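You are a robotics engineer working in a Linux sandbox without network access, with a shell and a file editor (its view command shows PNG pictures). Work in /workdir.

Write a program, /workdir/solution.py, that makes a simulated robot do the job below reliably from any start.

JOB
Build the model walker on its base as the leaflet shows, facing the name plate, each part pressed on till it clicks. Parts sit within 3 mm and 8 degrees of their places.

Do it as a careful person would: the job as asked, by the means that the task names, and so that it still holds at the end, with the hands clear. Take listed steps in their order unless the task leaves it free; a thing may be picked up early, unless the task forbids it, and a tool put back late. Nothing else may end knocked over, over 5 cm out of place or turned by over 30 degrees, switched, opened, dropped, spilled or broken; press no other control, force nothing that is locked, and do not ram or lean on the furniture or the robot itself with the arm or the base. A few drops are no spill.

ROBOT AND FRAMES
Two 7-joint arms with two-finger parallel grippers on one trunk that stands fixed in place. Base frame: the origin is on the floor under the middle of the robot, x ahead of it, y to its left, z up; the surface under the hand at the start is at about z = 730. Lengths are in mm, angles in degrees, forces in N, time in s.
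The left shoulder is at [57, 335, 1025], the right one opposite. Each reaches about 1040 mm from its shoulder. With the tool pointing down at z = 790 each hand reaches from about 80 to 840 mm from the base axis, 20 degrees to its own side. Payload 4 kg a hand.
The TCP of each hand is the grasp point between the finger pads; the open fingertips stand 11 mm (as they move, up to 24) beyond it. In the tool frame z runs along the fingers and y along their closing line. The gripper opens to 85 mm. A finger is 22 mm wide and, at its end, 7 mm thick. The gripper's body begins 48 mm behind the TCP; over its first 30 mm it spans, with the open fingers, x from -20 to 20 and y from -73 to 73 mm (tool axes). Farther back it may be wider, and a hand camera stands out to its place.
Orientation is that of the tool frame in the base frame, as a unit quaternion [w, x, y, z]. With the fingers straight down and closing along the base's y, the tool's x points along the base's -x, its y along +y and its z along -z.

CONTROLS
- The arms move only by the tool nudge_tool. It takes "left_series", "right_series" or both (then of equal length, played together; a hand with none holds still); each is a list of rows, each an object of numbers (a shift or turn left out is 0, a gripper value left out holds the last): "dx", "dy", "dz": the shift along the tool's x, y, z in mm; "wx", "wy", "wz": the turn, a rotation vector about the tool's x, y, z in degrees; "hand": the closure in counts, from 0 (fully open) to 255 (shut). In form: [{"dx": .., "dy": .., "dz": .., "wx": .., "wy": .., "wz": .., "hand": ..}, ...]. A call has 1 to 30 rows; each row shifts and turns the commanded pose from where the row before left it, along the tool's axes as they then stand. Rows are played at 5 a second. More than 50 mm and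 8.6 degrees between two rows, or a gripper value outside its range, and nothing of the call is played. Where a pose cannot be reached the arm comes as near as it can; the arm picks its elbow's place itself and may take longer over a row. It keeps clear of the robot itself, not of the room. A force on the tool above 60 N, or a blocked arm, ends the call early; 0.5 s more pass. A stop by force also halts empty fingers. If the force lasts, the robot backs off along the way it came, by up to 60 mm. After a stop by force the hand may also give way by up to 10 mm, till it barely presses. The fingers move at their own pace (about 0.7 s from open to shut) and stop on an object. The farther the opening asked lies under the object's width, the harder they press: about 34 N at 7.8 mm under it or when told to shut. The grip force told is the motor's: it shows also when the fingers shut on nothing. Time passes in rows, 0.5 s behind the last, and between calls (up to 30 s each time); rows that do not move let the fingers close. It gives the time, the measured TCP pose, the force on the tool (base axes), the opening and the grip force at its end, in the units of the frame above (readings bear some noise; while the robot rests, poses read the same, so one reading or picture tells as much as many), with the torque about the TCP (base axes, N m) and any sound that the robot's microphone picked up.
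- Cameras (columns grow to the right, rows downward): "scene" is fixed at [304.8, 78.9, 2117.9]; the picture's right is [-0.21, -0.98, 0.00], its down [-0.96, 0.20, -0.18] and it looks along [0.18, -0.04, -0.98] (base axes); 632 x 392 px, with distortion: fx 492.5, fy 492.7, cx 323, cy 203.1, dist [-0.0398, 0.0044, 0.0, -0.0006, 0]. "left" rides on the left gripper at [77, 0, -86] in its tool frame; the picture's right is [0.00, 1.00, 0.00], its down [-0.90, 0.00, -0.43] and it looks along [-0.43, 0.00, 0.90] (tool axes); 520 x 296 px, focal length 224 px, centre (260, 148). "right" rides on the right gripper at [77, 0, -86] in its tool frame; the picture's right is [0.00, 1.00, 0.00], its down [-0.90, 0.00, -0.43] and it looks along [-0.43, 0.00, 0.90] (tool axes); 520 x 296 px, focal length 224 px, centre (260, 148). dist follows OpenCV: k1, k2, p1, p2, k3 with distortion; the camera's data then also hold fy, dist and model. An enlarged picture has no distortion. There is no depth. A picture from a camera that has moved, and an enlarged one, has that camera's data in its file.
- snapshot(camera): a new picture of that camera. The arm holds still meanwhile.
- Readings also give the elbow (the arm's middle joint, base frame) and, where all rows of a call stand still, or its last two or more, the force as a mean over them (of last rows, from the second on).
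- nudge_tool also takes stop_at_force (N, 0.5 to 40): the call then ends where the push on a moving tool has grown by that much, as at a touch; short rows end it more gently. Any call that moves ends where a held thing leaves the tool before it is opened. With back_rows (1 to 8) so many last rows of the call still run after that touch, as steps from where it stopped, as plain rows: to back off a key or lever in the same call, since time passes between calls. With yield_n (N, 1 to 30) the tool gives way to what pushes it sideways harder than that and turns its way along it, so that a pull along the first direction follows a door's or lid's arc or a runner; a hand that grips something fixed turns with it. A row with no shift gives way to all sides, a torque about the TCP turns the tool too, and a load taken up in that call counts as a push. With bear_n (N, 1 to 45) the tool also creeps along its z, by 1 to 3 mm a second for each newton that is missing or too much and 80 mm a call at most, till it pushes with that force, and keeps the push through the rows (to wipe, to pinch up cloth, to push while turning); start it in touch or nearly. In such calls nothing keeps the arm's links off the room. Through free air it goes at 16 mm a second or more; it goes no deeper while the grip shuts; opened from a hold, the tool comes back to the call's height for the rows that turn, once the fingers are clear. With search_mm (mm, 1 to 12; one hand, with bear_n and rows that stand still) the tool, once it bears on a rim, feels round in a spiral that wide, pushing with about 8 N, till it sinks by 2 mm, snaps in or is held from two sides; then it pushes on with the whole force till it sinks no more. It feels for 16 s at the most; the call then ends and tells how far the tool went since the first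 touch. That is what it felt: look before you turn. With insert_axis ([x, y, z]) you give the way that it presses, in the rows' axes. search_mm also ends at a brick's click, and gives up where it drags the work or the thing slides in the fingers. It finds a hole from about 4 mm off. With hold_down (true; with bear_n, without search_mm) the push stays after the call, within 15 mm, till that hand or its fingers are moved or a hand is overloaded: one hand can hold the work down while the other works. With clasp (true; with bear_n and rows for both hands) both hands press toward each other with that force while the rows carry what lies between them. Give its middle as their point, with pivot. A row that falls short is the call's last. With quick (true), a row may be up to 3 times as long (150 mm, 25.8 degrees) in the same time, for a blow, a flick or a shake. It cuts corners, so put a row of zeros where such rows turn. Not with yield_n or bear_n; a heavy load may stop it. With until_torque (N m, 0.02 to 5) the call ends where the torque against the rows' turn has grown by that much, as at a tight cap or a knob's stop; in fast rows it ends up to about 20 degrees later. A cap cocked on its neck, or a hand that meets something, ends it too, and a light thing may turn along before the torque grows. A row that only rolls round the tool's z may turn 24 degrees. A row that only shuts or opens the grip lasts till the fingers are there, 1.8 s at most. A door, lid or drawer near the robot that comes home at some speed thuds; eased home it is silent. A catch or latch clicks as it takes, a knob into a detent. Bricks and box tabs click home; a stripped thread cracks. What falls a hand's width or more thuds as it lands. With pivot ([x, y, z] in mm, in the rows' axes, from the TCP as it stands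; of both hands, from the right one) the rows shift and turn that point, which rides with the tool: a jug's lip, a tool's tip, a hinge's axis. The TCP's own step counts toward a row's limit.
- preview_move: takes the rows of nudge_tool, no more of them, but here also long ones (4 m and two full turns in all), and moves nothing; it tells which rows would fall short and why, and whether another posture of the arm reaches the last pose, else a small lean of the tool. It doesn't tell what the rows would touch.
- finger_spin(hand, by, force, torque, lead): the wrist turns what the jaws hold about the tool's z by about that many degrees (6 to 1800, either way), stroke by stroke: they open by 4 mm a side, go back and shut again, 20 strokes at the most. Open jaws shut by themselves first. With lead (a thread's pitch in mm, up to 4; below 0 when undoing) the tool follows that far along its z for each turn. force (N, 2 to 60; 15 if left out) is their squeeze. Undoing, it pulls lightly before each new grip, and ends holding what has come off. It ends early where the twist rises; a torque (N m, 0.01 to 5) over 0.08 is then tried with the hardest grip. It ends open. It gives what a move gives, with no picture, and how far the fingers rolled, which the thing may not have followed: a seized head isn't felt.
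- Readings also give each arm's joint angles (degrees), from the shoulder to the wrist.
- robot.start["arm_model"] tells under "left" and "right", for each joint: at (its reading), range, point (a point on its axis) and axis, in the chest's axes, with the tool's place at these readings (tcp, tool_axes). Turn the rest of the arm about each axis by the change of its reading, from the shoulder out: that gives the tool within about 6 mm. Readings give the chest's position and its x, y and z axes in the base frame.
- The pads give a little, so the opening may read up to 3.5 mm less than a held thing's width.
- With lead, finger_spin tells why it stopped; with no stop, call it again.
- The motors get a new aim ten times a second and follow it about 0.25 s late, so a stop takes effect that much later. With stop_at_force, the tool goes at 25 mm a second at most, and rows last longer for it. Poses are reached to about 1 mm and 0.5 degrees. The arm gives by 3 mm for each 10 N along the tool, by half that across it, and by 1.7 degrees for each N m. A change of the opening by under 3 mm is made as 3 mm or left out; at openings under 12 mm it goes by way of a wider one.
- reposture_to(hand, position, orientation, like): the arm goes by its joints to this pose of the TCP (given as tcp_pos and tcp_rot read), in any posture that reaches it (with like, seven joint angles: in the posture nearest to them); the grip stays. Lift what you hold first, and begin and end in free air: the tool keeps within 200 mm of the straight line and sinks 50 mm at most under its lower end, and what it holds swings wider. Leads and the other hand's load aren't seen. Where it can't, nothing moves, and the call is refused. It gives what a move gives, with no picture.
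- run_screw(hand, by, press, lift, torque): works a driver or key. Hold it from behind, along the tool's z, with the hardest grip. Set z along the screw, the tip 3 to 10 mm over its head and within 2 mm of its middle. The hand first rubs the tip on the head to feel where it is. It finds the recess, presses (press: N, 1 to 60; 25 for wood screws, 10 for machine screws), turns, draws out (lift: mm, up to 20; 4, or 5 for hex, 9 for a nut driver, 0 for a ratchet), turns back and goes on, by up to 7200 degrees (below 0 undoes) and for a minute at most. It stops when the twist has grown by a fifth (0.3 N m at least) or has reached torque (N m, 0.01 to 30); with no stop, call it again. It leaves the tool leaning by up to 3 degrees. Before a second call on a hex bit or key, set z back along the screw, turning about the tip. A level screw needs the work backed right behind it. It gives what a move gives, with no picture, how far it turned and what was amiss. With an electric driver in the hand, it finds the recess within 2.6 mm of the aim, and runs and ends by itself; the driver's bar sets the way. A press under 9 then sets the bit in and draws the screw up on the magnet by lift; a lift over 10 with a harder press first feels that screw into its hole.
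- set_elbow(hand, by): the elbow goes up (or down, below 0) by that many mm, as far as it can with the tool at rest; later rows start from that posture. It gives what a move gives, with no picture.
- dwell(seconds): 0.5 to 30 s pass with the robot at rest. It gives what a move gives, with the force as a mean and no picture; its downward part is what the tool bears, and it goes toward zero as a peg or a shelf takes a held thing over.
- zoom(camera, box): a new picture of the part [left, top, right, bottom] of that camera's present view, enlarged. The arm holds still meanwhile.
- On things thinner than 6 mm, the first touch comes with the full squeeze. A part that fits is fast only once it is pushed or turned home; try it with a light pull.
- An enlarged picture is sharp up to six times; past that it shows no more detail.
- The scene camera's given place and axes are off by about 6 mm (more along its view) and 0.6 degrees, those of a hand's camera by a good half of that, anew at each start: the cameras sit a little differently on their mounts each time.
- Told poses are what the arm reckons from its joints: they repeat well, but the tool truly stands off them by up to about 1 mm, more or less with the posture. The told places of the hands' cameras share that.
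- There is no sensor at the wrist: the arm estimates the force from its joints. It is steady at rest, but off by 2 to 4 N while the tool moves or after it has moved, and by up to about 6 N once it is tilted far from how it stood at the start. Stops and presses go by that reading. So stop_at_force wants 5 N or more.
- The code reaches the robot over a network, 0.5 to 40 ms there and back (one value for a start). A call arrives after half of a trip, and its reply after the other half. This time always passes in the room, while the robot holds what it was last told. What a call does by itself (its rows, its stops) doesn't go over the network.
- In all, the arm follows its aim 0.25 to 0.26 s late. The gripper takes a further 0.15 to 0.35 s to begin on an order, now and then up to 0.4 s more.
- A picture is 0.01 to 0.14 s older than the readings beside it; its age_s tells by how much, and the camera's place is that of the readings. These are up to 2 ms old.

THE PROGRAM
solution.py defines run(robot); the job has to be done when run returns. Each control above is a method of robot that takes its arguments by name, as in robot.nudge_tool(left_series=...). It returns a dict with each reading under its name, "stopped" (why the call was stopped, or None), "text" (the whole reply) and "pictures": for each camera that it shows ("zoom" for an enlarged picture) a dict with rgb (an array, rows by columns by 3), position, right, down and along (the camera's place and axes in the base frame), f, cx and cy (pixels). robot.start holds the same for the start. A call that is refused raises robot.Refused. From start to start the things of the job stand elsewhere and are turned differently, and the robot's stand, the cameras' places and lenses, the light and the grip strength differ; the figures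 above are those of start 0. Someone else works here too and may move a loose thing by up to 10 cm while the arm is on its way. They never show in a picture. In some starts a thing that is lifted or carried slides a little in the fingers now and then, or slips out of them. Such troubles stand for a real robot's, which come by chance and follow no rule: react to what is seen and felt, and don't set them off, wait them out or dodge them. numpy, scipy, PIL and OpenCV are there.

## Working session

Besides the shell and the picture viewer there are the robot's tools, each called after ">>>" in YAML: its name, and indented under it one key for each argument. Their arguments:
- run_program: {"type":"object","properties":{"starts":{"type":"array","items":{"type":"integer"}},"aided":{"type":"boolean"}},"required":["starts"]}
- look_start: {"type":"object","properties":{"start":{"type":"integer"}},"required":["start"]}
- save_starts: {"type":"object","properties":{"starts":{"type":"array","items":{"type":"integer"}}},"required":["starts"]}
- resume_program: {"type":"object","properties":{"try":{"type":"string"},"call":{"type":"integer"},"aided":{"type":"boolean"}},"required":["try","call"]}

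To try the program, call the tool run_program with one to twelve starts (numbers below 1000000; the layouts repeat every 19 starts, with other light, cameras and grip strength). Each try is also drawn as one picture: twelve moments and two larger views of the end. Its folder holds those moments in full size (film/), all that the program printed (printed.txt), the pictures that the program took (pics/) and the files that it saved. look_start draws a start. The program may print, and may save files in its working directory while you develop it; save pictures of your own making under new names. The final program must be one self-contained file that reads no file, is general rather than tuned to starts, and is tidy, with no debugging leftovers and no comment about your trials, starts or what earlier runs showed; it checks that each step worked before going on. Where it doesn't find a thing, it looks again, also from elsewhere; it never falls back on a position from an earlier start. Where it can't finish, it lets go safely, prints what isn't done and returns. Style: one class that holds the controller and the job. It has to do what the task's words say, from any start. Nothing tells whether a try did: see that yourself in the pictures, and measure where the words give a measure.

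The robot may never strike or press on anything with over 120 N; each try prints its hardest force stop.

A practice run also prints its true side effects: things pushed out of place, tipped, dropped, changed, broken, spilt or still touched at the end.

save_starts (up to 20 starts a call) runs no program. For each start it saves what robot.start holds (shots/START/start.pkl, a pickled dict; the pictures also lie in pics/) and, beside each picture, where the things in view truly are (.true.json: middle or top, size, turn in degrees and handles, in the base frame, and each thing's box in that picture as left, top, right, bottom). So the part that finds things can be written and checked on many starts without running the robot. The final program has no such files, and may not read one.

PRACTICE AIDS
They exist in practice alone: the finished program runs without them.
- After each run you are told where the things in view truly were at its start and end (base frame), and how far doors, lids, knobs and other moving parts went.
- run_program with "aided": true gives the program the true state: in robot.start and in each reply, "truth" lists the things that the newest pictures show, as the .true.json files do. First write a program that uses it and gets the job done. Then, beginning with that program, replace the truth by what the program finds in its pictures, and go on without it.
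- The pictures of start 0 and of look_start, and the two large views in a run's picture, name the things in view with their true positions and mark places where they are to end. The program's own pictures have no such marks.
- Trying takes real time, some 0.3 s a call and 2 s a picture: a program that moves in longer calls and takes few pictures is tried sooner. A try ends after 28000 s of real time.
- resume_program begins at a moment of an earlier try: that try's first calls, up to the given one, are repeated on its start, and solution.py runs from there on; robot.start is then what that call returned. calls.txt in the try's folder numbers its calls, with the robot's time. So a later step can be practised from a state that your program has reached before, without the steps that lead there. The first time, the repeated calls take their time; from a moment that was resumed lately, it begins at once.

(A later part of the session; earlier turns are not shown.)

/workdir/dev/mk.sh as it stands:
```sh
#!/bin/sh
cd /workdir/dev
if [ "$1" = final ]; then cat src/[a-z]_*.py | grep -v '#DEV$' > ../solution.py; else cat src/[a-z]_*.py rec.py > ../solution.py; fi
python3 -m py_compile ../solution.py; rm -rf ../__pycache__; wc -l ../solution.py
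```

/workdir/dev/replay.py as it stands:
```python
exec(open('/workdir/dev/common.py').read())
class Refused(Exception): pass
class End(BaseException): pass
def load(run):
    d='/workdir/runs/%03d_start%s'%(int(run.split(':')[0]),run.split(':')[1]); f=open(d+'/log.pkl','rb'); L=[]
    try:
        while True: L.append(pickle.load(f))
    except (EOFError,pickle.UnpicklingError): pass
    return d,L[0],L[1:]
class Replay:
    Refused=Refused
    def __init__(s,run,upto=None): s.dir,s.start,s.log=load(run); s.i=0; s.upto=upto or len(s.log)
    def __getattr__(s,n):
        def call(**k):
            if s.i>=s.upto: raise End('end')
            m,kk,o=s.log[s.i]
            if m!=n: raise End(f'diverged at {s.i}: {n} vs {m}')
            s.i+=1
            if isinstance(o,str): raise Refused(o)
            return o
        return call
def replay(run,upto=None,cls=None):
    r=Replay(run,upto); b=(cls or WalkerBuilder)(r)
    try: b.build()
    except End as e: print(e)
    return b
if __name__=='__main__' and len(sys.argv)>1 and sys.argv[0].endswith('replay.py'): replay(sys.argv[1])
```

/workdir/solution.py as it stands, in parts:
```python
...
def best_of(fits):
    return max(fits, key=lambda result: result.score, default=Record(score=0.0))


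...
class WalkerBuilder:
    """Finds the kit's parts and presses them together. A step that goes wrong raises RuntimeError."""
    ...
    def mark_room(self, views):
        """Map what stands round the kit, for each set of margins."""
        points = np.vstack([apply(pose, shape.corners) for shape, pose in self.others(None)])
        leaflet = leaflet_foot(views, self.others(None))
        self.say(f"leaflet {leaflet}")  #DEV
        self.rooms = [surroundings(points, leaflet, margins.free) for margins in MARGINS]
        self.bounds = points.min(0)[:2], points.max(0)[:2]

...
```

```bash
cd /workdir/dev; cat src/e_exec.py | head -290
```

```text
    # ------------------------------------------------------------ handling

    def settle(self, goal, point, **options):
        """Go straight to a pose, then take out what the arm's friction has left of the way at a point of the tool."""
        self.slide(goal, **options)
        for _ in range(2):
            miss = apply(goal, point) - apply(self.tool(), point)
            if norm(miss) > 0.8:
                self.play([shift(*np.clip(0.8 * miss, -2, 2)) @ self.aims[self.hand]])

    def has_room(self, name, goal, width):
        """Whether the working hand has room round a part at this tool pose."""
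        ground = self.ground(name)
        return (clearance(ground.close, goal, finger_points(width, min(width + 6, 85))) > -0.5
                and clearance(ground.wide, goal, HAND_POINTS) > 0)

    def check_place(self, target):
        """Make sure that the held part, as it now sits in the fingers, can be brought to the target."""
        held = self.held
        distance, angle = apart(held.planned, held.tool)
        if (distance > 2.5 or angle > 4) and not self.has_room(held.name, target @ held.tool, held.width):
            raise RuntimeError(f"the {held.name} has shifted too far in the fingers")
        if not self.reachable(line(self.aims[self.hand], shift(z=-4) @ target @ held.tool)):
            raise RuntimeError(f"the arm does not reach the place for the {held.name}")

    def approach(self, move):
        self.use(move.hand)
        if move.afresh:
            self.assume(READY)
        self.go(move.source @ move.grip.tool @ shift(z=-move.grip.standoff - 10))
        self.set_gap(move.grip.gap)

    def grasp(self, name, pose, grip):
        self.settle(pose @ grip.tool, (0, 0, fingertip(grip.width)), stride=6, stop_at_force=9)
        off = untwist(inv(pose @ grip.tool) @ self.tool())
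        self.set_gap(0)
        self.say(f"  gap {self.gap()} of {grip.width}, force {self.reading[self.hand + '_gripper_force']} off {off.round(1)}")  #DEV
        if abs(self.gap() - grip.width) > 4:
            self.set_gap(grip.gap)
            raise RuntimeError(f"the fingers did not close on the {name}")
        self.held = Record(name=name, width=grip.width, standoff=grip.standoff, planned=grip.tool,
                           tool=grip.tool @ twist(off * (1, 0, 1, 0, 1, 0)))

    def fetch(self, name, move):
        """Take a part; tell whether it still lay as the move supposes."""
        piece, grip = self.parts[name], move.grip
        self.approach(move)
        for glance in range(5):
            before, radius = self.poses[name], 9 if glance else 24
            result = self.find_near(self.look(apply(before, piece.corners), radius), name, radius)
            self.say(f"  sight {result.score:.2f} moved {np.round(apart(before, result.pose, piece.centre), 1)}")  #DEV
            if result.score < LIKELY:
                self.lose(name, apply(before, piece.centre))
                return False
            self.lay(name, result.pose)
            pose = self.poses[name]
            distance, angle = apart(move.source, pose, piece.centre)
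            if distance > 20 or angle > 15 or not self.has_room(name, pose @ grip.tool, grip.width):
                return False
            if glance and max(apart(before, pose, piece.centre)) < 1.8:
                break
            self.slide(pose @ grip.tool @ shift(z=6 - grip.standoff))
        else:
            return False
        if not self.reachable(line(self.aims[self.hand], pose @ grip.tool)):
            return False
        self.grasp(name, pose, grip)
        return True

    def held_pose(self):
        return self.tool() @ inv(self.held.tool)

    def carry(self, target, seated):
        if not self.travel(self.waiting_pose(self.held.name, target, seated) @ self.held.tool):
            raise RuntimeError(f"there is no way to carry the {self.held.name}")

    def let_go(self):
        held, self.held = self.held, None
        self.set_gap(held.width + min(MARGINS[self.boldness].slack, 12))
        self.slide(self.aims[self.hand] @ shift(z=-held.standoff), 15)

    def see_held(self, most_swing=180):
        """Measure how the part sits between the fingers. It counts as having slid only where that fits far better.

        A part that has swung far is measured too roughly to go straight onto a peg.
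        """
        held, piece = self.held, self.parts[self.held.name]
        view = self.look(apply(self.held_pose(), piece.corners), 14)
        guess, pinch = view.tool @ inv(held.tool), view.tool @ shift(z=fingertip(held.width) - 8)
        held.sight = unit(apply(guess, piece.centre) - view.pose[:3, 3])
        across = unit(np.cross(view.tool[:3, 1], held.sight))
        axes = frame(axes=np.c_[across, np.cross(held.sight, across), held.sight])

        def slid(x, z, angle):
            return pinch @ shift(x, 0, z) @ turn("y", angle) @ inv(pinch) @ guess

        def merit(result):
            distance, angle = apart(result.pose, guess, piece.centre)
            return result.score - min(0.04 + 0.016 * angle + 0.015 * distance, 0.25) * (result is not fast)

        fast = self.judge(view, held.name, guess, HELD_FAST, axes)
        results = [fast] + [self.judge(view, held.name, slid(0, 0, angle), PIVOTED, axes) for angle in range(-8, 9, 4)]
        if best_of(results).score < SURE:
            poses = [slid(x, z, angle) for x in (-7, 0, 7) for z in (-7, 0, 7) for angle in range(-42, 43, 6)]
            poses.sort(key=lambda pose: -overlap(view, piece, pose, self.others(held.name)))
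            results += [self.judge(view, held.name, pose, IN_FINGERS, view.tool) for pose in poses[:5]]
        best = max(results, key=merit)
        aside, _, deeper = (best.pose @ inv(guess) @ pinch - pinch)[:3, 3] @ axes[:3, :3]
        if aside > 2.6:  # it has slid toward the fingertips, and so away from the camera too
            best.pose = shift(*held.sight * (1.25 * (aside - 1) - deeper)) @ best.pose
        self.say(f"  held {fast.score:.2f} {max(r.score for r in results[1:]):.2f} {'fast' if best is fast else 'LOOSE'} changed {untwist(inv(held.tool) @ inv(best.pose) @ view.tool).round(1)}")  #DEV
        if best.score < 0.8:
            raise RuntimeError(f"the {held.name} cannot be made out between the fingers")
        held.tool = inv(best.pose) @ view.tool
        if apart(held.planned, held.tool)[1] > most_swing:
            raise RuntimeError(f"the {held.name} has swung round in the fingers")

    def assembly(self, names):
        return joined([self.parts[name] for name in names])

    def set_built(self, names):
        self.built = [name for name in self.parts if name in names]
        self.shapes["walker"] = self.assembly(self.built)

    def see_mounted(self, view, names, walker, spread):
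        """The walker's pose as some of its parts show it, with the play in their joints, and how well they agree."""
        others = [(self.parts[name], walker @ self.parts[name].seat) for name in self.built if name not in names]
        shape, others = self.assembly(names), others + self.others("walker")
        return max((fit([view], shape, walker, spread, np.eye(4), others, reaches)
                    for reaches in ((4, 2, 1), (7, 4, 2, 1))), key=lambda result: result[1])

    def see_footing(self, view, heading_known=False):
        """Measure the round base's place, and its heading if the name plate shows; tell whether both are known."""
        walker = self.poses["walker"]
        edges = visible_edges(view, self.parts["base"], walker, self.others(None))
        plate = (edges.coloured & (edges.points[:, 1] < -57)).sum() > 20
        pose, agree = self.see_mounted(view, ["base"], walker, STANDING if plate else UNTURNED)
        self.say(f"  footing {agree:.2f} plate {(edges.coloured & (edges.points[:, 1] < -57)).sum()} changed {untwist(inv(self.poses['walker']) @ pose)[[0, 1, 5]].round(1)}")  #DEV
        if agree < 0.58 or max(apart(pose, walker)) > 8:
            return False
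        self.poses["walker"] = upright(pose)
        return plate or heading_known

    def see_offset(self, view, name):
        """The twist by which a built part sits off its seat, or None if it is not plainly seen."""
        walker, seat = self.poses["walker"], self.parts[name].seat
        pose, agree = self.see_mounted(view, [name], walker, IN_JOINT)
        self.say(f"    {name} {agree:.2f} {untwist(inv(walker @ seat) @ pose @ seat).round(1)} misfit {misfit(self.parts[name], untwist(inv(walker @ seat) @ pose @ seat)):.1f}")  #DEV
        return untwist(inv(walker @ seat) @ pose @ seat) if agree > PLAIN else None

    def vantages(self, names):
        """Clear tool poses round the held part's waiting place, by how much the camera sees of the named parts."""
        camera, held, walker = self.cameras[self.hand], self.held, self.poses["walker"]
        piece, shape = self.parts[held.name], self.assembly(names)

        def shown(tool):
            view = Record(**lens_of(camera.first), pose=tool @ camera.mount, hiding=[(finger_shape(self.gap()), tool)])
            others = [(self.shapes["walker"], walker), (piece, tool @ inv(held.tool))]
            return visible_edges(view, shape, walker, others).worth.sum() / norm((view.pose - walker)[:3, 3])

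        waiting = self.waiting_pose(held.name, walker @ piece.seat, True) @ held.tool
        tools = self.raised([shift(x, y, 12) @ waiting for x in (-45, 0, 45) for y in (-45, 0, 45)])
        return sorted(tools, key=shown, reverse=True)

    def see_bearers(self, view, walker):
        """The walker's pose in a view, and the fits of the parts under the held one; None if it has been moved."""
        whole = self.judge(view, "walker", walker, STANDING)
        self.say(f"  walker {whole.score:.2f} changed {untwist(inv(walker) @ whole.pose).round(1)}")  #DEV
        if whole.score < SURE:
            moved = self.find_near(view, "walker", 20)
            whole = moved if moved.score > max(whole.score + 0.15, SURE) else whole
        bearers = {name: self.see_mounted(view, [name], whole.pose, IN_JOINT)
                   for name in self.parts[self.held.name].parents if name != "base"}
        if whole.score < LIKELY and not any(agree > PLAIN for _, agree in bearers.values()):
            self.relocate("walker", walker[:3, 3])
        elif max(apart(whole.pose, walker)) > 7:
            self.poses["walker"] = whole.pose
        else:
            return whole.pose, bearers
        return None

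    def see_seat(self):
        """Carry the held part to where its seat is in plain view, and measure that."""
        piece = self.parts[self.held.name]
        for _ in range(4):
            walker = upright(self.poses["walker"])
            if not any(self.travel(tool) for tool in self.vantages(piece.parents)):
                self.carry(walker @ piece.seat, True)
            view = self.look(apply(walker, self.assembly(piece.parents + piece.beside).corners), 12)
            sighting = self.see_bearers(view, walker)
            if sighting:
                break
        else:
            raise RuntimeError("the walker cannot be made out")
        walker, bearers = sighting
        if not bearers:
            self.poses["walker"] = walker
        seat, tip, play = walker @ piece.seat, (0, 0, piece.peg_height), np.zeros(3)
        for name, (pose, agree) in bearers.items():
            corners = apply(self.parts[name].seat, self.parts[name].corners)
            sunk = apply(walker, corners)[:, 2].min() - apply(pose, corners)[:, 2].min()
            sight = apply(seat, tip) - view.pose[:3, 3]
            seen = apply(pose @ piece.seat, tip) + sight * sunk / min(sight[2], -0.6 * norm(sight))
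            play += (seen - apply(seat, tip)) * (agree > PLAIN) / len(bearers)
            self.say(f"  play {agree:.2f} {(seen - apply(seat, tip)).round(1)} turned {untwist(inv(walker) @ pose)[3:].round(1)}")  #DEV
        return shift(*play) @ seat

    def set_down(self, target):
        """Stand the held part on the table at the target."""
        held, piece = self.held, self.parts[self.held.name]
        self.carry(target, False)
        self.see_held()
        self.check_place(target)
        self.slide(shift(z=4) @ target @ held.tool, 8, stop_at_force=9)
        foot = apply(inv(target @ held.tool), (*apply(target, piece.centre)[:2], TABLE))
        self.settle(shift(z=-0.3) @ target @ held.tool, foot, stride=2)
        self.poses[held.name] = target
        self.let_go()

    def lower(self, depth):
        """Sink till the hand or what it holds touches something."""
        start = self.aims[self.hand]
        self.nudge(self.rows(line(start, shift(z=-depth) @ start, max(3, depth / 29))), stop_at_force=5)
        self.aims[self.hand] = self.tool()

    def put_aside(self):
        """Set the held part down on a free spot, whichever way up the grip allows."""
        held, piece = self.held, self.parts[self.held.name]
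        ground, now = self.ground(held.name), self.held_pose()
        grip = Record(tool=held.tool, cost=0, fingers=finger_points(held.width, min(held.width + 12, 85)))
        spots = self.free_spots(piece, ground)
        places = [shift(*spot, TABLE) @ turn("z", yaw) @ rest for spot in spots
                  for rest in piece.rests if abs(rest[2, :3]).max() > 0.94 for yaw in range(0, 360, 45)]
        costs = [self.place_costs(shift(z=1.5) @ place, [grip], ground, False)[HANDS.index(self.hand), 0]
                 + apart(place, now)[1] / 90 - place[2, 2] for place in places]
        for i in np.argsort(costs)[:12]:
            if np.isfinite(costs[i]) and self.travel(shift(z=20) @ places[i] @ held.tool):
                break
        else:
            if spots:
                self.travel(shift(*(spots[0] - apply(now, piece.centre)[:2])) @ self.tool())
        self.lower(apply(self.held_pose(), piece.corners)[:, 2].min() - TABLE + 5)
        self.poses[held.name] = self.held_pose()
        self.let_go()

    # ------------------------------------------------------------ pressing

    def push(self, piece, height, tip=np.inf):
        """Press down from this height over the seat, ease off, and tell what stopped the part.

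        A halt above the tip height means that it has missed its peg. A shoulder is pressed slantwise, toward
        the hip, or the torso would be levered off.
        """
        clicks, resting, start = self.clicks, self.lift_force(), self.tool()[:3, 3]
        inward = -unit(self.poses["walker"][:2, :2] @ piece.seat[:2, 3]) * piece.overhung
        heights, drift, force, outcome = [np.inf, np.inf, np.inf, height], np.zeros(2), 0.0, None
        trace = ""  #DEV
        while outcome is None:
            step, astray = 1 if force > piece.most - 3 else 2, drift - inward * max(drift @ inward, 0)
            aside = np.clip(0.6 * (np.clip(astray, -0.9, 0.9) - astray), -0.6, 0.6) + 0.38 * step * inward * (force > 3)
            self.play([shift(*aside, -step) @ self.aims[self.hand]])
            drift, force = self.tool()[:2, 3] - start[:2], self.lift_force() - resting
            heights.append(height + self.tool()[2, 3] - start[2])
            trace += f" {heights[-1]:.1f}/{force:.0f}" + f"/{drift @ inward:.1f}" * piece.overhung  #DEV
            at_limit = force > piece.most or heights[-1] < -5 or drift @ inward < -3.2 or len(heights) > 36
            if self.clicks > clicks:
                outcome = "click" if heights[-1] < 2.5 or at_limit else None
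            elif heights[-1] > tip and heights[-4] - heights[-1] < 0.8:
                outcome = "tip"
            elif at_limit:
                outcome = "jam" if force > 6 else "miss"
        self.say(f"  push{trace} {outcome}")  #DEV
        self.slide(shift(z=0.5) @ self.tool(), 6)
        return "click" if self.clicks > clicks else outcome, heights[-1]

    def press(self, seat):
        """Push the held part onto its peg. If it lands on the tip, lift it and try the next likeliest spot.

        The height of the tip also tells how far the picture has misjudged the joint along its line of sight.
        """
        held, piece = self.held, self.parts[self.held.name]
        spots = level_grid((-7, -7), (29, 29), 0, 0.5).reshape(-1, 3)[:, :2]
        catches, untried = norm(spots[:, None] - spots, axis=2) < 1.2, np.ones(len(spots))
        rising, error, tips = held.sight / min(held.sight[2], -0.6), np.zeros(3), []
        for _ in range(9):
            if tips:
                self.steer(shift(z=3) @ self.tool())
            belief = untried * np.exp(-norm(spots - error[:2], axis=1) ** 2 / 4)
            aside = spots[(catches @ belief).argmax()]
            for height in error[2] + piece.peg_height + np.array([3.2, 2.2, 1.2]):
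```

```bash
cd /workdir/dev; cat src/e_exec.py | tail -n +291
```

```text
                self.steer(shift(*aside, height) @ seat @ held.tool)
            tried = (self.held_pose() - seat)[:3, 3]
            outcome, height = self.push(piece, tried[2] - error[2], piece.peg_height - 3.5)
            self.say(f"  aside {aside} air {tried.round(1)} landed {(self.held_pose() - seat)[:3, 3].round(1)}")  #DEV
            if outcome == "click":
                height = max(height + error[2], 0 if piece.overhung else -4)
                held.tool = inv(shift(*-rising * height) @ self.held_pose()) @ self.tool()
            if outcome != "tip":
                break
            untried[norm(spots - tried[:2], axis=1) < 1.2] *= 0.15
            tips.append(height + error[2] - piece.peg_height)
            error = rising * np.clip(max(tips), -4, 6) * (abs(max(tips)) > 1.3)
        return outcome

    def straighten(self, goal):
        """Bring the hand, while it holds a part of the walker, exactly over a pose."""
        pinch = (0, 0, fingertip(self.held.width) - 8)
        for _ in range(4):
            self.say(f"  square {(self.tool() - goal)[:3, 3].round(1)} {apart(goal, self.tool())[1]:.1f} force {self.reading[self.hand + '_wrist_force']}")  #DEV
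            if norm((apply(goal, pinch) - apply(self.tool(), pinch))[:2]) < 0.5 and apart(goal, self.tool())[1] < 1:
                break
            self.steer(goal)

    def square_up(self):
        """With the part clicked home and still held, take out the lean and twist that the joints' play allows.

        A leg also leans in the fingers, so it is looked at after each try. The torso is centred by way of the
        head, which is twisted to and fro by less and less.
        """
        held, piece = self.held, self.parts[self.held.name]
        for _ in range(4 if held.name in LEGS else 1):
            view = self.look(apply(self.poses["walker"], self.assembly(self.built[:3]).corners), 8)
            self.see_footing(view)
            seat = self.poses["walker"] @ piece.seat
            offset = self.see_offset(view, held.name) if held.name in LEGS else None
            if offset is not None:
                held.tool = inv(seat @ twist(offset)) @ view.tool
                if misfit(piece, offset) < 0.7:
                    return
            goal = shift(z=0.3 if piece.overhung else -0.5) @ seat @ held.tool
            self.straighten(goal)
        if held.name == "head":
            head = self.aims[self.hand] @ inv(held.tool)
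            stops = [head @ turn("z", angle) @ held.tool for angle in (0, 6.5, -5.5, 4.7, -4, 3.3, 0)]
            self.play([pose for a, b in zip(stops, stops[1:]) for pose in line(a, b, swerve=5) + [b, b]])
            self.straighten(goal)

    def tamp(self, name):
        """Let go of a part that is stuck on its peg, so that it rights itself, and push it home with shut fingers."""
        piece, clicks = self.parts[name], self.clicks
        self.poses[name] = self.perch(name)
        self.let_go()
        result = self.find_near(self.look(apply(self.poses[name], piece.corners), 14), name, 0)
        self.say(f"  perched {result.score:.2f} {untwist(inv(self.poses[name]) @ result.pose).round(1)}")  #DEV
        if result.score > LIKELY:
            self.poses[name] = result.pose
        crown = np.r_[apply(self.poses[name], piece.crown)[:2], TABLE + apply(piece.seat, piece.crown)[2]]
        ground, heights = self.ground(name), []
        self.set_gap(0)
        for tool in [tool for lean in (0, 12, 24) for tool in self.viewpoints(crown, fingertip(0), lean)]:
            goal = tool @ shift(*np.clip(100 * tool[2, :2], (-8, -4), (8, 4)))  # a leaning tip pushes with its low edge
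            if (self.clicks == clicks and len(heights) < 2 and clearance(ground.wide, goal, HAND_POINTS) > 3
                    and self.reachable(line(self.aims[self.hand], goal)) and self.travel(shift(z=24) @ goal)):
                self.steer(shift(z=10) @ goal)
                heights.append(self.push(piece, 10)[1])
                self.slide(shift(z=30) @ self.aims[self.hand])
        if self.clicks == clicks and not any(-2.5 < height < 1 for height in heights):
            raise RuntimeError(f"the {name} stands on its peg but does not go home")

    def count_in(self, name):
        self.poses.pop(name)
        self.set_built(self.built + [name])
        self.unchecked = True
        self.say(f"the {name} is pressed home")

    def mount(self, name):
        """Press the held part onto the walker."""
        held, piece = self.held, self.parts[name]
        for _ in range(2):
            seat = self.see_seat()
            self.see_held(most_swing=8)
            self.carry(seat, True)
            self.check_place(seat)
            self.slide(seat @ piece.hover @ held.tool, 10, stop_at_force=9)
            self.see_held(most_swing=8)
            self.slide(seat @ piece.hover @ held.tool, 5)
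            self.slide(shift(z=piece.peg_height + 4.5) @ seat @ held.tool, 5)
            outcome = self.press(seat)
            if outcome == "click":
                self.count_in(name)
                self.square_up()
                self.let_go()
                return
            if outcome == "jam":
                self.see_held()
                off = (self.held_pose() - seat)[:3, 3]
                self.say(f"  no click, off {off.round(1)}")  #DEV
                if norm(off[:2]) < 4.5 and -2.5 < off[2] < piece.peg_height - 2.5:
                    self.tamp(name)
                    self.count_in(name)
                    return
            self.slide(shift(z=piece.peg_height + 7) @ self.aims[self.hand], 4)
            self.slide(self.waiting_pose(name, seat, True) @ held.tool, 8)
        self.unchecked = True
        raise RuntimeError(f"the {name} does not go onto its peg")

    # ------------------------------------------------------------ checking

    def ends(self):
        """The built parts that bear no other, the newest first."""
        bearers = {parent for name in self.built for parent in self.parts[name].parents}
        return [name for name in self.built[:0:-1] if name not in bearers]

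    def is_off(self, name, offset, share=1.0):
        """Whether a part misses its seat by over a share of its allowance, small for legs as the hip spans both."""
        return misfit(self.parts[name], offset) > share * (1.2 if name in LEGS else np.inf if self.missing() else 2.0)

    def inspect(self):
        """The offsets of the walker's ends, seen from as many sides as it takes to be sure; None if it has moved."""
        shape, sightings, offsets = self.shapes["walker"], {name: [] for name in self.ends()}, None
        enough = 1 if self.missing() else 3
        for goal in [None, *self.viewpoints(apply(self.poses["walker"], shape.centre), 150)]:
            if goal is None or self.travel(goal):
                view = self.look(apply(self.poses["walker"], shape.corners), 8)
                if self.see_footing(view, offsets is not None):
                    for name, seen in sightings.items():
                        seen += [offset for offset in [self.see_offset(view, name)] if offset is not None]
                    offsets = {name: np.median(seen, 0) for name, seen in sightings.items() if seen}
                    if all(len(seen) >= enough and not self.is_off(name, offsets[name], 0.6)
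                           for name, seen in sightings.items()):
                        break
        return offsets

    def has_come_off(self, name):
        """Look round the walker for a part that is not seen on it. If it lies there, it counts as loose again."""
        walker, before = self.poses["walker"], self.built
        self.set_built(set(before) - {name})
        if (self.attempt(self.relocate, name, walker[:3, 3], SURE)
                and apart(self.poses[name], walker @ self.parts[name].seat, self.parts[name].centre)[0] > 10):
            self.say(f"the {name} has come off")
            return True
        self.poses.pop(name, None)
        self.set_built(before)
        return False

    def true_up(self, name, offset):
        """Take hold of a built part again and square it up."""
        self.say(f"truing up the {name}")
        before, self.boldness = self.built, 1
        self.poses[name] = self.poses["walker"] @ self.parts[name].seat @ twist(offset)
        self.set_built(set(before) - {name})
        moves = self.cheapest_moves(name, False)
        self.poses.pop(name)
        self.set_built(before)
        if moves and moves[0].seated:
            self.approach(moves[0])
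            self.grasp(name, moves[0].source, moves[0].grip)
            self.square_up()
            self.let_go()

    def review(self, trued):
        """Check that the walker's ends are on and sit true, and mend one thing that is amiss.

        The head is tried first, since it also straightens all that is under it.
        """
        self.unchecked, offsets = False, self.inspect()
        if offsets is None:
            self.relocate("walker", self.poses["walker"][:3, 3])
            self.unchecked = True
        elif any(self.has_come_off(name) for name in self.ends() if name not in offsets):
            self.unchecked = True
        else:
            self.askew = [name for name, offset in offsets.items() if misfit(self.parts[name], offset) > 3]
            off = [name for name, offset in offsets.items() if self.is_off(name, offset)]
            choices = [name for name in offsets if (name in off or off and name == "head") and trued.count(name) < 2]
            if choices:
                trued.append(min(choices, key=trued.count))
                self.unchecked = True
                self.true_up(trued[-1], offsets[trued[-1]])

    # ------------------------------------------------------------ the whole job

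    def prepare(self):
        """Find the kit, calibrate the hands' cameras on the base, and look with them for parts that were missed."""
        for hand in HANDS:
            self.park(hand)
        self.hand = None
        scene = self.cameras["scene"]
        scene.correction = np.eye(4)
        views = self.survey()
        seen = self.poses["walker"][:2, 3]
        first = apply(self.poses.get("bent leg", np.eye(4)), self.parts["bent leg"].centre)
        for hand in sorted(HANDS, key=lambda hand: SIDE[hand] * first[1]):
            self.use(hand)
            self.calibrate()
        error = shift(*(self.poses["walker"][:2, 3] - seen))
        self.say(f"scene error {error[:2, 3].round(1)} found {list(self.poses)}")  #DEV
        scene.correction = inv(camera_pose(scene.first)) @ error @ camera_pose(scene.first)
        self.rim = error @ self.rim
        for view in views:
            view.pose, view.rim = error @ view.pose, self.rim
        self.poses = {name: pose if name == "walker" else error @ pose for name, pose in self.poses.items()}
        self.mark_room(views)
        for name in self.unseen:
            self.attempt(self.relocate, name, WORK_AREA.mean(0), SURE)
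            self.mark_room(views)

    def advance(self, name):
        """Make one move that brings a part nearer to its seat, or onto it."""
        if name not in self.poses:
            self.relocate(name, self.last_seen.get(name, self.poses["walker"][:3, 3]))
        move = self.plan(name)
        self.say(f"{name}{'!' * self.boldness}: " + ", ".join(f"{m.hand} {np.degrees(np.arccos(-(m.source @ m.grip.tool)[2, 2] * .9999)):.0f}>{np.degrees(np.arccos(-(m.target @ m.grip.tool)[2, 2] * .9999)):.0f} w{m.grip.width}" for m in move.chain))  #DEV
        self.bad_grips.append((name, move.grip.tool))
        if not self.fetch(name, move):
            if apart(self.poses.get(name, np.eye(4)), move.source)[0] > 3:
                self.bad_grips.pop()
            return
        if move.seated:
            self.mount(name)
        else:
            self.set_down(move.target)
        self.bad_grips.pop()

    def free_hand(self):
        """After a mishap: give up what the hand holds, or draw it back from what it may touch."""
        if self.held and self.held.name in self.built:
            self.let_go()
        elif self.held:
            self.put_aside()
        elif self.hand and self.tool()[2, 3] < TABLE + 200:
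            self.aims[self.hand] = self.tool()
            self.slide(self.tool() @ shift(z=-30), 15)

    def attempt(self, step, *arguments):
        """Run a step and tell whether it went through; if not, free the hand for the next try."""
        try:
            step(*arguments)
            return True
        except Exception as mishap:
            self.say(f"trouble: {mishap}")
            if not isinstance(mishap, RuntimeError): import traceback; self.say("trouble" + traceback.format_exc()[-500:])  #DEV
        for _ in range(2):
            try:
                self.free_hand()
                break
            except Exception as mishap:
                self.say(f"trouble: {mishap}")
        return False

    def missing(self):
        return [name for name in self.parts if name not in self.built]

    def build(self):
        if any(self.attempt(self.prepare) for _ in range(4)):
            tries = []
            while self.missing() and tries.count(self.missing()[0]) < 14:
                tries.append(self.missing()[0])
                self.attempt(self.advance, tries[-1])
                trued = []
                for _ in range(8):
                    if self.unchecked:
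                        self.attempt(self.review, trued)
                self.devcheck()  #DEV
        self.attempt(self.use, None)
        undone = [f"the {name} is not on" for name in self.missing()] + [f"the {name} is askew" for name in self.askew]
        self.say(f"not done: {', '.join(undone)}" if undone else "the walker is built")


def run(robot):
    WalkerBuilder(robot).build()
```

```bash
cd /workdir/dev; cat rec.py; echo ----; cat mkexp.sh; echo ----; cat mkres.sh; OMP_NUM_THREADS=1 python3 - <<'E'
exec(open('/workdir/dev/replay.py').read())
d,st,L=load('037:2003')
for i in (362,363,364):
    n,k,o=L[i]; print(i+1,n,(o['text'] if isinstance(o,dict) else o)[:900]); print()
E
```

```text
import pickle as _pickle, traceback as _tb, time as _time
class _Rec:
    def __init__(s,r): s.r=r; s.last_truth=None; s.start=r.start; s.Refused=r.Refused; s.f=open('log.pkl','wb'); _pickle.dump(r.start,s.f)
    def __getattr__(s,n):
        def call(**k):
            try: o=getattr(s.r,n)(**k)
            except s.Refused as e:
                _pickle.dump((n,k,str(e)),s.f); s.f.flush(); raise
            if n=='zoom' and 'truth' in o: s.last_truth=o['truth']
            _pickle.dump((n,k,o),s.f); s.f.flush(); return o
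        return call
def _say(self,text):
    t=f"{self.reading['time_s']:6.1f} s  {text}"
    open('say.txt','a').write(t+'\n')
    if str(text).startswith(('trouble','not done','the walker is','heard','looking','truing')): print(t[:110])
WalkerBuilder.say=_say
_run=run
def run(robot):
    try: _run(_Rec(robot))
    except Exception: print(_tb.format_exc()[-900:])
_TN=dict(zip(['model base','bent model leg','straight model leg','model hip block','model torso','claw arm','lamp arm','model head'],['base','bent leg','straight leg','hip','torso','claw arm','lamp arm','head']))
def _errors(things):
    K=kit(); T={_TN[t['name']]:t for t in things if t['name'] in _TN}; o=''
    if 'base' not in T: return 'no base'
    B=shift(*T['base']['centre'][:2],730)@turn('z',T['base']['yaw'])
    for n in list(K)[1:]:
        if n in T:
            V=np.vstack([b.corners for b in K[n].bodies]); e=apply(inv(B),T[n]['centre'])-apply(K[n].seat,(V.min(0)+V.max(0))/2)
            o+=f" {n[:4]} {e[0]:.1f},{e[1]:.1f},{e[2]:.1f}/{(T[n]['yaw']-T['base']['yaw']+180)%360-180:.0f}/{T[n]['tilt']:.0f}"
    return o
_run2=run
def run(robot):
    _run2(robot)
    if 'truth' in robot.start:
        t=robot.snapshot(camera='scene')['truth']; e=_errors(t if isinstance(t,list) else t['things']); print(e); open('say.txt','a').write('ERR'+e+'\n')
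def _devcheck(self):
    t=self.robot.last_truth
    if t and self.built[-1]!=getattr(self,'_lastb','base'):
        self._lastb=self.built[-1]; self.say('  TRUE'+_errors([x for x in t if _TN.get(x['name']) in self.built]))
WalkerBuilder.devcheck=_devcheck
----
#!/bin/sh
cd /workdir/dev; { sed -n '1,/^# -* shapes/p' src/a_geometry.py; cat exp_base.py; cat; } > ../solution.py
----
#!/bin/sh
# usage: mkres.sh state.pkl < body of go(b)
cd /workdir/dev; ./mk.sh >/dev/null
{ echo; echo "import base64 as _b64, zlib as _z"; python3 - "$1" <<'PY'
import sys,pickle,base64,zlib,numpy as np
s=pickle.load(open(sys.argv[1],'rb'))
for k in('parts','shapes'): s.pop(k)
print("_STATE=%r"%base64.b64encode(zlib.compress(pickle.dumps(s))).decode())
PY
cat <<'PY'
def _resume(robot):
    b=WalkerBuilder.__new__(WalkerBuilder); vars(b).update(_pickle.loads(_z.decompress(_b64.b64decode(_STATE))))
    b.robot=robot; b.parts=kit(); b.shapes=dict(b.parts); b.set_built(b.built); b.prepare=lambda:None
    go(b)
_run=_resume
PY
cat; } >> ../solution.py; ls -la ../solution.py
363 preview_move every row is in reach

364 nudge_tool time_s: 481.6
left_tcp_pos: [574.6, -56.9, 834.5]
left_tcp_rot: [-0.132, 0.001, 0.991, 0.0]
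left_wrist_force: [0.6, 0.0, 0.6]
left_moment: [0.07, 0.06, 0.12]
left_finger_gap: 34.5
left_gripper_force: 0.1
left_joint angles: [30.9, 71.4, -11.2, 24.2, 1.9, 97.2, 144.5]
left_elbow: [405.0, 130.1, 1160.1]
right_tcp_pos: [430.8, -470.1, 991.4]
right_tcp_rot: [-0.001, 0.768, -0.641, 0.001]
right_wrist_force: [2.4, -0.5, -0.6]
right_moment: [0.18, 0.23, 0.07]
right_finger_gap: 34.5
right_gripper_force: 0.1
right_joint angles: [-57.4, 22.3, -50.2, 98.2, 18.3, 68.0, -77.4]
right_elbow: [137.1, -465.1, 1415.9]
left joints allow a turn about the tool's z of: [30.0, -330.0]
chest position: [0.1, 0.0, 1024.9]
chest axes: [[1.0, 0.0, 0.0], [0.0, 1.0, 0.0], [0.0, 0.0, 1.0]]

365 nudge_tool time_s: 482.7
left_tcp_pos: [582.3, -57.5, 863.0]
left_tcp_rot: [-0.131, 0.001, 0.991, 0.001]
left_wrist_force: [0.5, 1.1, -0.9]
left_moment: [-0.32, 0.01, 0.08]
left_finger_gap: 34.5
left_gripper_force: 0.1
left_joint angles: [31.6, 73.8, -10.9, 13.3, 1.9, 105.7, 144.6]
left_elbow: [407.1, 123.1, 1143.1]
right_tcp_pos: [430.8, -470.1, 991.3]
right_tcp_rot: [-0.001, 0.768, -0.641, 0.001]
right_wrist_force: [2.5, -0.5, -0.7]
right_moment: [0.18, 0.24, 0.06]
right_finger_gap: 34.5
right_gripper_force: 0.1
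right_joint angles: [-57.4, 22.3, -50.2, 98.2, 18.3, 68.0, -77.4]
right_elbow: [137.1, -465.1, 1415.9]
left joints allow a turn about the tool's z of: [30.0, -320.0]
chest position: [0.1, 0.0, 1024.9]
chest axes: [[1.0, 0.0, 0.0], [0.0, 1.0, 0.0], [0.0, 0.0, 1.0]]
```

```bash
cd /workdir/dev; ./mk.sh; cat >> ../solution.py <<'E'

_survey=WalkerBuilder.survey; _fa=WalkerBuilder.find_anywhere; _insp=WalkerBuilder.inspect
_HID=("head","lamp arm")
def _s(self):
    mr=self.mark_room; self.mark_room=lambda v:None
    views=_survey(self); del self.mark_room
    for n in _HID: self.poses.pop(n,None); self.unseen.append(n)
    self.mark_room(views); return views
def _f(self,views,name,low,high):
    if name in _HID and not hasattr(views[0],'tool'): return best_of([])
    return _fa(self,views,name,low,high)
def _i(self):
    o=_insp(self)
    if o and 'claw arm' in o and not getattr(self,'_once',0):
        self._once=1; o.pop('claw arm')
    return o
WalkerBuilder.survey=_s; WalkerBuilder.find_anywhere=_f; WalkerBuilder.inspect=_i
E
grep -n -A4 "^def best_of" ../solution.py
```

```text
1931 ../solution.py
467:def best_of(fits):
468-    return max(fits, key=lambda result: result.score, default=Record(score=0.0))
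469-
470-
471-def overlap(view, shape, pose, others=()):
```

>>> run_program:
  starts: [2004,2009,2017]

```text
start 2004: the program ran to its end; ended at 706 s after 502 calls; force stops 0; side effects: none; picture: runs/038_start2004/film.png
truly, at the start (base frame, mm): model base middle [649.0, 1.0, 741.0], turned 89.0 degrees; bent model leg middle [478.0, -88.0, 740.0], turned 151.0 degrees; straight model leg middle [543.0, 177.0, 740.0], turned 171.0 degrees; model hip block middle [380.0, 189.0, 742.0], turned -94.0 degrees; model torso middle [693.0, -259.0, 755.0], turned 53.0 degrees; claw arm middle [432.0, -216.0, 745.0], turned 168.0 degrees; lamp arm middle [482.0, -4.0, 742.0], turned 170.0 degrees; model head middle [762.0, 163.0, 740.0], turned -136.0 degrees; black piano key middle [478.0, -346.0, 744.0], turned -93.0 degrees; blue plug middle [546.0, 265.0, 736.0], turned -90.0 degrees; black piano key middle [638.0, -331.0, 744.0], turned -93.0 degrees; blue patch lead middle [454.0, 286.0, 733.0]; blue plug middle [546.0, 307.0, 736.0], turned -90.0 degrees; a piano key middle [459.0, -398.0, 738.0], turned -92.0 degrees; black piano key middle [628.0, -373.0, 744.0], turned -86.0 degrees; yellow plug middle [546.0, 357.0, 736.0], turned -90.0 degrees
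truly, at the end (base frame, mm): model base middle [650.0, 1.0, 741.0], turned 88.0 degrees; bent model leg middle [662.0, -20.0, 784.0], turned 88.0 degrees; straight model leg middle [640.0, 22.0, 784.0], turned 88.0 degrees; model hip block middle [651.0, 1.0, 827.0], turned 88.0 degrees; model torso middle [647.0, 1.0, 856.0], turned 88.0 degrees; claw arm middle [662.0, -41.0, 843.0], turned 87.0 degrees; lamp arm middle [663.0, 43.0, 843.0], turned 89.0 degrees; model head middle [650.0, 1.0, 883.0], turned 89.0 degrees; d piano key middle [459.0, -450.0, 738.0], turned -89.0 degrees; high c piano key middle [459.0, -502.0, 738.0], turned -87.0 degrees; white patch lead middle [454.0, 471.0, 733.0]; a piano key middle [459.0, -398.0, 738.0], turned -92.0 degrees; f piano key middle [459.0, -554.0, 738.0], turned -92.0 degrees; yellow patch lead middle [454.0, 378.0, 733.0]; black piano key middle [478.0, -346.0, 744.0], turned -93.0 degrees; white plug middle [546.0, 491.0, 736.0], turned -90.0 degrees
  93.0 s  looking for the head
 114.5 s  looking for the lamp arm
 404.7 s  looking for the claw arm
 542.4 s  trouble: the claw arm is nowhere to be seen
 706.2 s  the walker is built

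start 2009: the program ran to its end; ended at 970 s after 700 calls; force stops 0; side effects: none; picture: runs/038_start2009/film.png
truly, at the start (base frame, mm): model base middle [727.0, -17.0, 741.0], turned 45.0 degrees; bent model leg middle [545.0, 272.0, 740.0], turned -105.0 degrees; straight model leg middle [738.0, 191.0, 740.0], turned -103.0 degrees; model hip block middle [452.0, 16.0, 742.0], turned -92.0 degrees; model torso middle [626.0, 128.0, 755.0], turned -153.0 degrees; claw arm middle [553.0, -18.0, 745.0], turned 21.0 degrees; lamp arm middle [463.0, 264.0, 742.0], turned -70.0 degrees; model head middle [637.0, 230.0, 740.0], turned -121.0 degrees; blue plug middle [596.0, 365.0, 736.0], turned -90.0 degrees; blue patch lead middle [504.0, 386.0, 733.0]; blue plug middle [596.0, 407.0, 736.0], turned -90.0 degrees; yellow plug middle [596.0, 457.0, 736.0], turned -90.0 degrees; yellow patch lead middle [504.0, 478.0, 733.0]; black piano key middle [528.0, -246.0, 744.0], turned -93.0 degrees; yellow plug middle [596.0, 499.0, 736.0], turned -90.0 degrees; a piano key middle [509.0, -298.0, 738.0], turned -92.0 degrees
truly, at the end (base frame, mm): model base middle [723.0, -18.0, 741.0], turned 45.0 degrees; bent model leg middle [717.0, -42.0, 784.0], turned 45.0 degrees; straight model leg middle [731.0, 4.0, 784.0], turned 44.0 degrees; model hip block middle [724.0, -19.0, 827.0], turned 44.0 degrees; model torso middle [721.0, -16.0, 855.0], turned 45.0 degrees; claw arm middle [703.0, -58.0, 843.0], turned 45.0 degrees; lamp arm middle [761.0, 3.0, 843.0], turned 45.0 degrees; model head middle [723.0, -18.0, 883.0], turned 44.0 degrees; f piano key middle [509.0, -454.0, 738.0], turned -92.0 degrees; low c piano key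 middle [509.0, -506.0, 738.0], turned -87.0 degrees; yellow patch lead middle [504.0, 478.0, 733.0]; high c piano key middle [509.0, -402.0, 738.0], turned -87.0 degrees; blue patch lead middle [504.0, 386.0, 733.0]; white patch lead middle [504.0, 571.0, 733.0]; d piano key middle [509.0, -350.0, 738.0], turned -89.0 degrees; yellow plug middle [596.0, 457.0, 736.0], turned -90.0 degrees
  91.1 s  looking for the head
 131.0 s  looking for the lamp arm
 287.1 s  truing up the bent leg
 599.1 s  looking for the claw arm
 755.5 s  trouble: the claw arm is nowhere to be seen
 806.5 s  looking for the lamp arm
 880.6 s  looking for the head
 970.3 s  the walker is built

start 2017: the program ran to its end; ended at 1165 s after 604 calls; force stops 0; side effects: none; picture: runs/038_start2017/film.png
truly, at the start (base frame, mm): model base middle [606.0, 84.0, 741.0], turned 73.0 degrees; bent model leg middle [653.0, -193.0, 740.0], turned 75.0 degrees; straight model leg middle [749.0, 110.0, 740.0], turned -125.0 degrees; model hip block middle [406.0, -38.0, 742.0], turned 148.0 degrees; model torso middle [518.0, -73.0, 755.0], turned -15.0 degrees; claw arm middle [623.0, -82.0, 745.0], turned 168.0 degrees; lamp arm middle [727.0, -26.0, 742.0], turned -95.0 degrees; model head middle [433.0, -191.0, 740.0], turned 35.0 degrees; blue plug middle [546.0, 307.0, 736.0], turned -90.0 degrees; yellow plug middle [546.0, 357.0, 736.0], turned -90.0 degrees; blue plug middle [546.0, 265.0, 736.0], turned -90.0 degrees; yellow plug middle [546.0, 399.0, 736.0], turned -90.0 degrees; black piano key middle [477.0, -346.0, 744.0], turned -93.0 degrees; blue patch lead middle [454.0, 286.0, 733.0]; yellow patch lead middle [454.0, 378.0, 733.0]; white plug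 middle [546.0, 449.0, 736.0], turned -90.0 degrees
truly, at the end (base frame, mm): model base middle [606.0, 84.0, 741.0], turned 73.0 degrees; bent model leg middle [613.0, 64.0, 785.0], turned 72.0 degrees; straight model leg middle [604.0, 111.0, 785.0], turned 73.0 degrees; model hip block middle [609.0, 91.0, 828.0], turned 72.0 degrees; model torso middle [485.0, -28.0, 754.0], turned -149.0 degrees; claw arm middle [531.0, -21.0, 744.0], turned -146.0 degrees; lamp arm middle [727.0, -26.0, 742.0], turned -95.0 degrees; model head middle [433.0, -191.0, 740.0], turned 35.0 degrees; d piano key middle [459.0, -450.0, 738.0], turned -89.0 degrees; high c piano key middle [459.0, -502.0, 738.0], turned -87.0 degrees; a piano key middle [459.0, -398.0, 738.0], turned -92.0 degrees; f piano key middle [459.0, -554.0, 738.0], turned -92.0 degrees; black piano key middle [477.0, -346.0, 744.0], turned -93.0 degrees; low c piano key middle [459.0, -606.0, 738.0], turned -87.0 degrees; blue patch lead middle [454.0, 286.0, 733.0]; black piano key middle [637.0, -419.0, 744.0], turned -88.0 degrees
  94.5 s  looking for the head
 142.3 s  looking for the lamp arm
 441.7 s  looking for the claw arm
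 464.5 s  looking for the claw arm
 552.2 s  heard 'pop'
 552.2 s  trouble: a joint has come apart
 562.0 s  trouble: the hand fell short of its pose
 574.1 s  looking for the torso
 853.5 s  trouble: the torso is nowhere to be seen
 888.2 s  looking for the claw arm
 922.9 s  trouble: the fingers did not close on the claw arm
1008.1 s  trouble: the claw arm has shifted too far in the fingers
1029.3 s  looking for the claw arm
1071.8 s  trouble: the claw arm has shifted too far in the fingers
1093.2 s  looking for the claw arm
1137.7 s  trouble: the claw arm has shifted too far in the fingers
1165.1 s  not done: the claw arm is not on, the lamp arm is not on, the head is not on
```

```bash
cd /workdir; awk '$1>=415 && $1<=600' runs/038_start2017/say.txt | cut -c1-200; echo ......; awk '$1>=780' runs/038_start2009/say.txt | cut -c1-160 | head -50
```

```text
 418.9 s    gap 22.1 of 22, force 33.8 off [ 0.2 -0.1  0.1 -0.2  0.3 -0.1]
 421.9 s    walker 1.30 changed [ 0.6  0.  -0.  -0.  -0.  -0.2]
 421.9 s    play 0.73 [-0.4 -0.7 -0.1] turned [-0.1 -0.3 -0.3]
 421.9 s    held 1.37 1.38 fast changed [-0.2  0.2 -0.1 -0.  -0.   0. ]
 425.7 s    held 1.39 1.40 fast changed [ 0.  0.  0.  0. -0. -0.]
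 436.3 s    push 7.6/2/0.0 6.2/4/-0.6 5.7/5/-0.1 5.3/8/0.0 4.1/10/-0.1 3.6/11/0.1 2.7/13/0.3 -0.2/10/0.5 click
 437.3 s    aside [0. 0.] air [ 0.1 -0.   8.6] landed [0.5 0.3 0.3]
 437.3 s  the claw arm is pressed home
 437.3 s    footing 0.82 plate 27 changed [ 0.8 -0.2  0.2]
 437.3 s    square [-0.3 -0.3 -0.1] 0.6 force [2.3, -0.7, 3.1]
 438.4 s    square [-0.5 -0.4  0. ] 0.3 force [0.3, -0.4, 1.4]
 439.2 s    square [ 0.  -0.2 -0.2] 0.2 force [-0.6, -0.7, 1.4]
 441.7 s    footing 0.75 plate 35 changed [0.2 0.1 0.9]
 441.7 s      claw arm 0.71 [-0.4  1.1  0.4 -0.1  0.8 -0.3] misfit 1.4
 441.7 s  looking for the claw arm
 445.4 s    from the hand: 1.32
 445.4 s    the claw arm is at [692. -63. 748.] up [-0.01 -1.   -0.04]
 445.4 s  the claw arm has come off
 445.4 s    footing 0.81 plate 0 changed [-0.5  0.  -0. ]
 451.9 s    footing 0.83 plate 0 changed [-0.  -0.5 -0. ]
 455.3 s    footing 0.61 plate 31 changed [ 0.1  0.2 -0.2]
 455.3 s      torso 0.64 [ 0.4  0.4 -0.2  0.  -0.8 -1.3] misfit 0.6
 455.3 s  claw arm: left 13>12 w19, right 63>30 w19, left 15>15 w22
 464.5 s    sight 0.45 moved [ 25.3 121.3]
 464.5 s  looking for the claw arm
 470.3 s    from the hand: 0.85
 483.8 s    from the hand: 0.82
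 493.4 s    from the hand: 0.80
 502.8 s    from the hand: 0.80
 522.7 s    from the scene: 1.20
 522.7 s    the claw arm is at [618.  22. 772.] up [-0.02  0.    1.  ]
 522.7 s  claw arm: left 14>15 w22
 552.2 s  heard 'pop'
 552.2 s  trouble: a joint has come apart
 553.4 s    footing 0.55 plate 57 changed [ 1.5 -0.2 -0.4]
 562.0 s  trouble: the hand fell short of its pose
 562.0 s    footing 0.80 plate 0 changed [ 0.7  0.1 -0. ]
 563.3 s    footing 0.80 plate 0 changed [ 0.4 -0.3 -0. ]
 566.7 s    footing 0.80 plate 35 changed [0.5 0.3 0.1]
 566.7 s      torso 0.13 [ 1.2  2.8 -0.   0.9 -0.8 -1.1] misfit 2.6
 570.5 s    footing 0.72 plate 58 changed [-0.8  0.4 -0.6]
 570.5 s      torso 0.12 [ 1.4  1.8 -0.   0.6  3.9 -1.5] misfit 5.0
 574.1 s    footing 0.80 plate 55 changed [-0.3 -0.6 -0.6]
 574.1 s      torso 0.20 [-1.4 -3.3 -0.  -7.6  1.6 -1. ] misfit 3.5
 574.1 s  looking for the torso
 582.9 s    from the hand: 0.78
......
 783.7 s    held 1.25 1.34 fast changed [-0.5  0.  -0.2  0.   0.  -0. ]
 790.6 s  lamp arm: right 30>30 w22
 806.5 s    sight 0.02 moved [25.8 16.4]
 806.5 s  looking for the lamp arm
 811.8 s    from the hand: 1.35
 811.8 s    the lamp arm is at [621.  -8. 754.] up [ 0. -0.  1.]
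 811.8 s  lamp arm: right 30>30 w22
 824.8 s    sight 1.43 moved [0.8 0.4]
 826.1 s    sight 1.42 moved [0.8 0.5]
 830.3 s    gap 22.0 of 22, force 44.1 off [-0.4 -0.4 -0.1  0.2 -0.1  0.1]
 833.3 s    walker 1.30 changed [-0.2  0.1  0.  -0.   0.   0.9]
 833.3 s    play 0.85 [ 0.5  0.9 -0.3] turned [-0.2  1.3  0.2]
 833.3 s    held 1.38 1.45 fast changed [ 1.1  0.2  0.7 -0.  -0.   0. ]
 837.1 s    held 1.40 1.43 fast changed [-0.2  0.  -0.1 -0.  -0.   0. ]
 848.7 s    push 7.7/1/-0.2 6.7/2/-0.3 6.2/4/-0.7 5.9/6/-0.6 5.5/8/-0.3 5.3/8/0.1 4.2/9/0.0 3.6/10/0.7 3.1/12/0.8 -0.1/12/1.8 click
 849.9 s    aside [0. 0.] air [-0.1 -0.1  8.6] landed [-2.1 -0.2  0.7]
 849.9 s  the lamp arm is pressed home
 849.9 s    footing 0.00 plate 0 changed [-0. -0. -0.]
 849.9 s    square [-2.4  0.7  0.1] 1.0 force [0.6, 1.0, 3.7]
 850.8 s    square [-0.8  0.6 -0.2] 0.4 force [0.1, 1.4, 2.8]
 851.5 s    square [-0.7  0.1 -0.1] 0.3 force [-0.6, 1.9, 2.3]
 852.2 s    square [-0.4 -0.3 -0.1] 0.2 force [-1.2, 2.3, 3.4]
 854.5 s    footing 0.74 plate 0 changed [-0.1  0.6  0. ]
 859.5 s    footing 0.81 plate 20 changed [ 0.7 -0.4  0. ]
 867.7 s    footing 0.76 plate 76 changed [-0.3 -0.1 -0.1]
 867.7 s      lamp arm 0.75 [-0.5 -0.2 -0.1 -0.8  0.2  1. ] misfit 0.6
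 867.7 s      claw arm 0.75 [-0.4 -0.3  0.7  0.4  1.4 -0.2] misfit 0.9
 867.7 s  head: left 36>30 w26
 880.6 s    sight 0.18 moved [17.6 18.3]
 880.6 s  looking for the head
 885.1 s    from the hand: 0.51
 893.0 s    from the hand: 1.36
 893.0 s    the head is at [643. 225. 739.] up [-0.01  0.01  1.  ]
 893.0 s  head: left 14>15 w26
 910.6 s    sight 1.48 moved [3.  0.8]
 911.9 s    sight 1.48 moved [1.1 0.4]
 915.8 s    gap 25.9 of 26, force 43.5 off [ 0.3 -0.   0.4 -0.1  0.3  0.1]
 921.8 s    walker 1.30 changed [-2.6  1.4  0.   0.  -0.  -0.7]
 921.8 s    play 0.78 [ 0.1 -0.1  0.4] turned [0.6 0.9 0.4]
 921.8 s    held 1.32 1.39 fast changed [-0.5  0.  -0.3  0.   0.  -0. ]
 925.1 s    held 1.34 1.37 fast changed [-0. -0. -0.  0.  0. -0.]
 936.5 s    push 8.7/-0 7.4/2 6.2/3 5.8/5 5.7/6 4.6/7 4.1/9 3.7/11 3.3/12 -1.0/9 click
 937.4 s    aside [0. 0.] air [-0.4  0.   9.7] landed [ 0.7  0.7 -0.7]
 937.4 s  the head is pressed home
 937.4 s    footing 0.74 plate 37 changed [-1.4  1.7 -0.2]
 937.4 s    square [ 0.2 -0.6  1.1] 0.6 force [0.6, 1.1, 1.0]
 938.5 s    square [ 0.4 -0.5  1.1] 0.2 force [-0.5, 0.2, 2.0]
 939.2 s    square [ 0.5 -0.2  1.1] 0.2 force [0.5, -0.5, 2.8]
 939.9 s    square [ 0.5 -0.2  1.1] 0.2 force [0.4, -0.4, 2.9]
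 946.1 s    square [ 0.  -0.1  1.4] 0.3 force [0.1, -0.1, 4.2]
```

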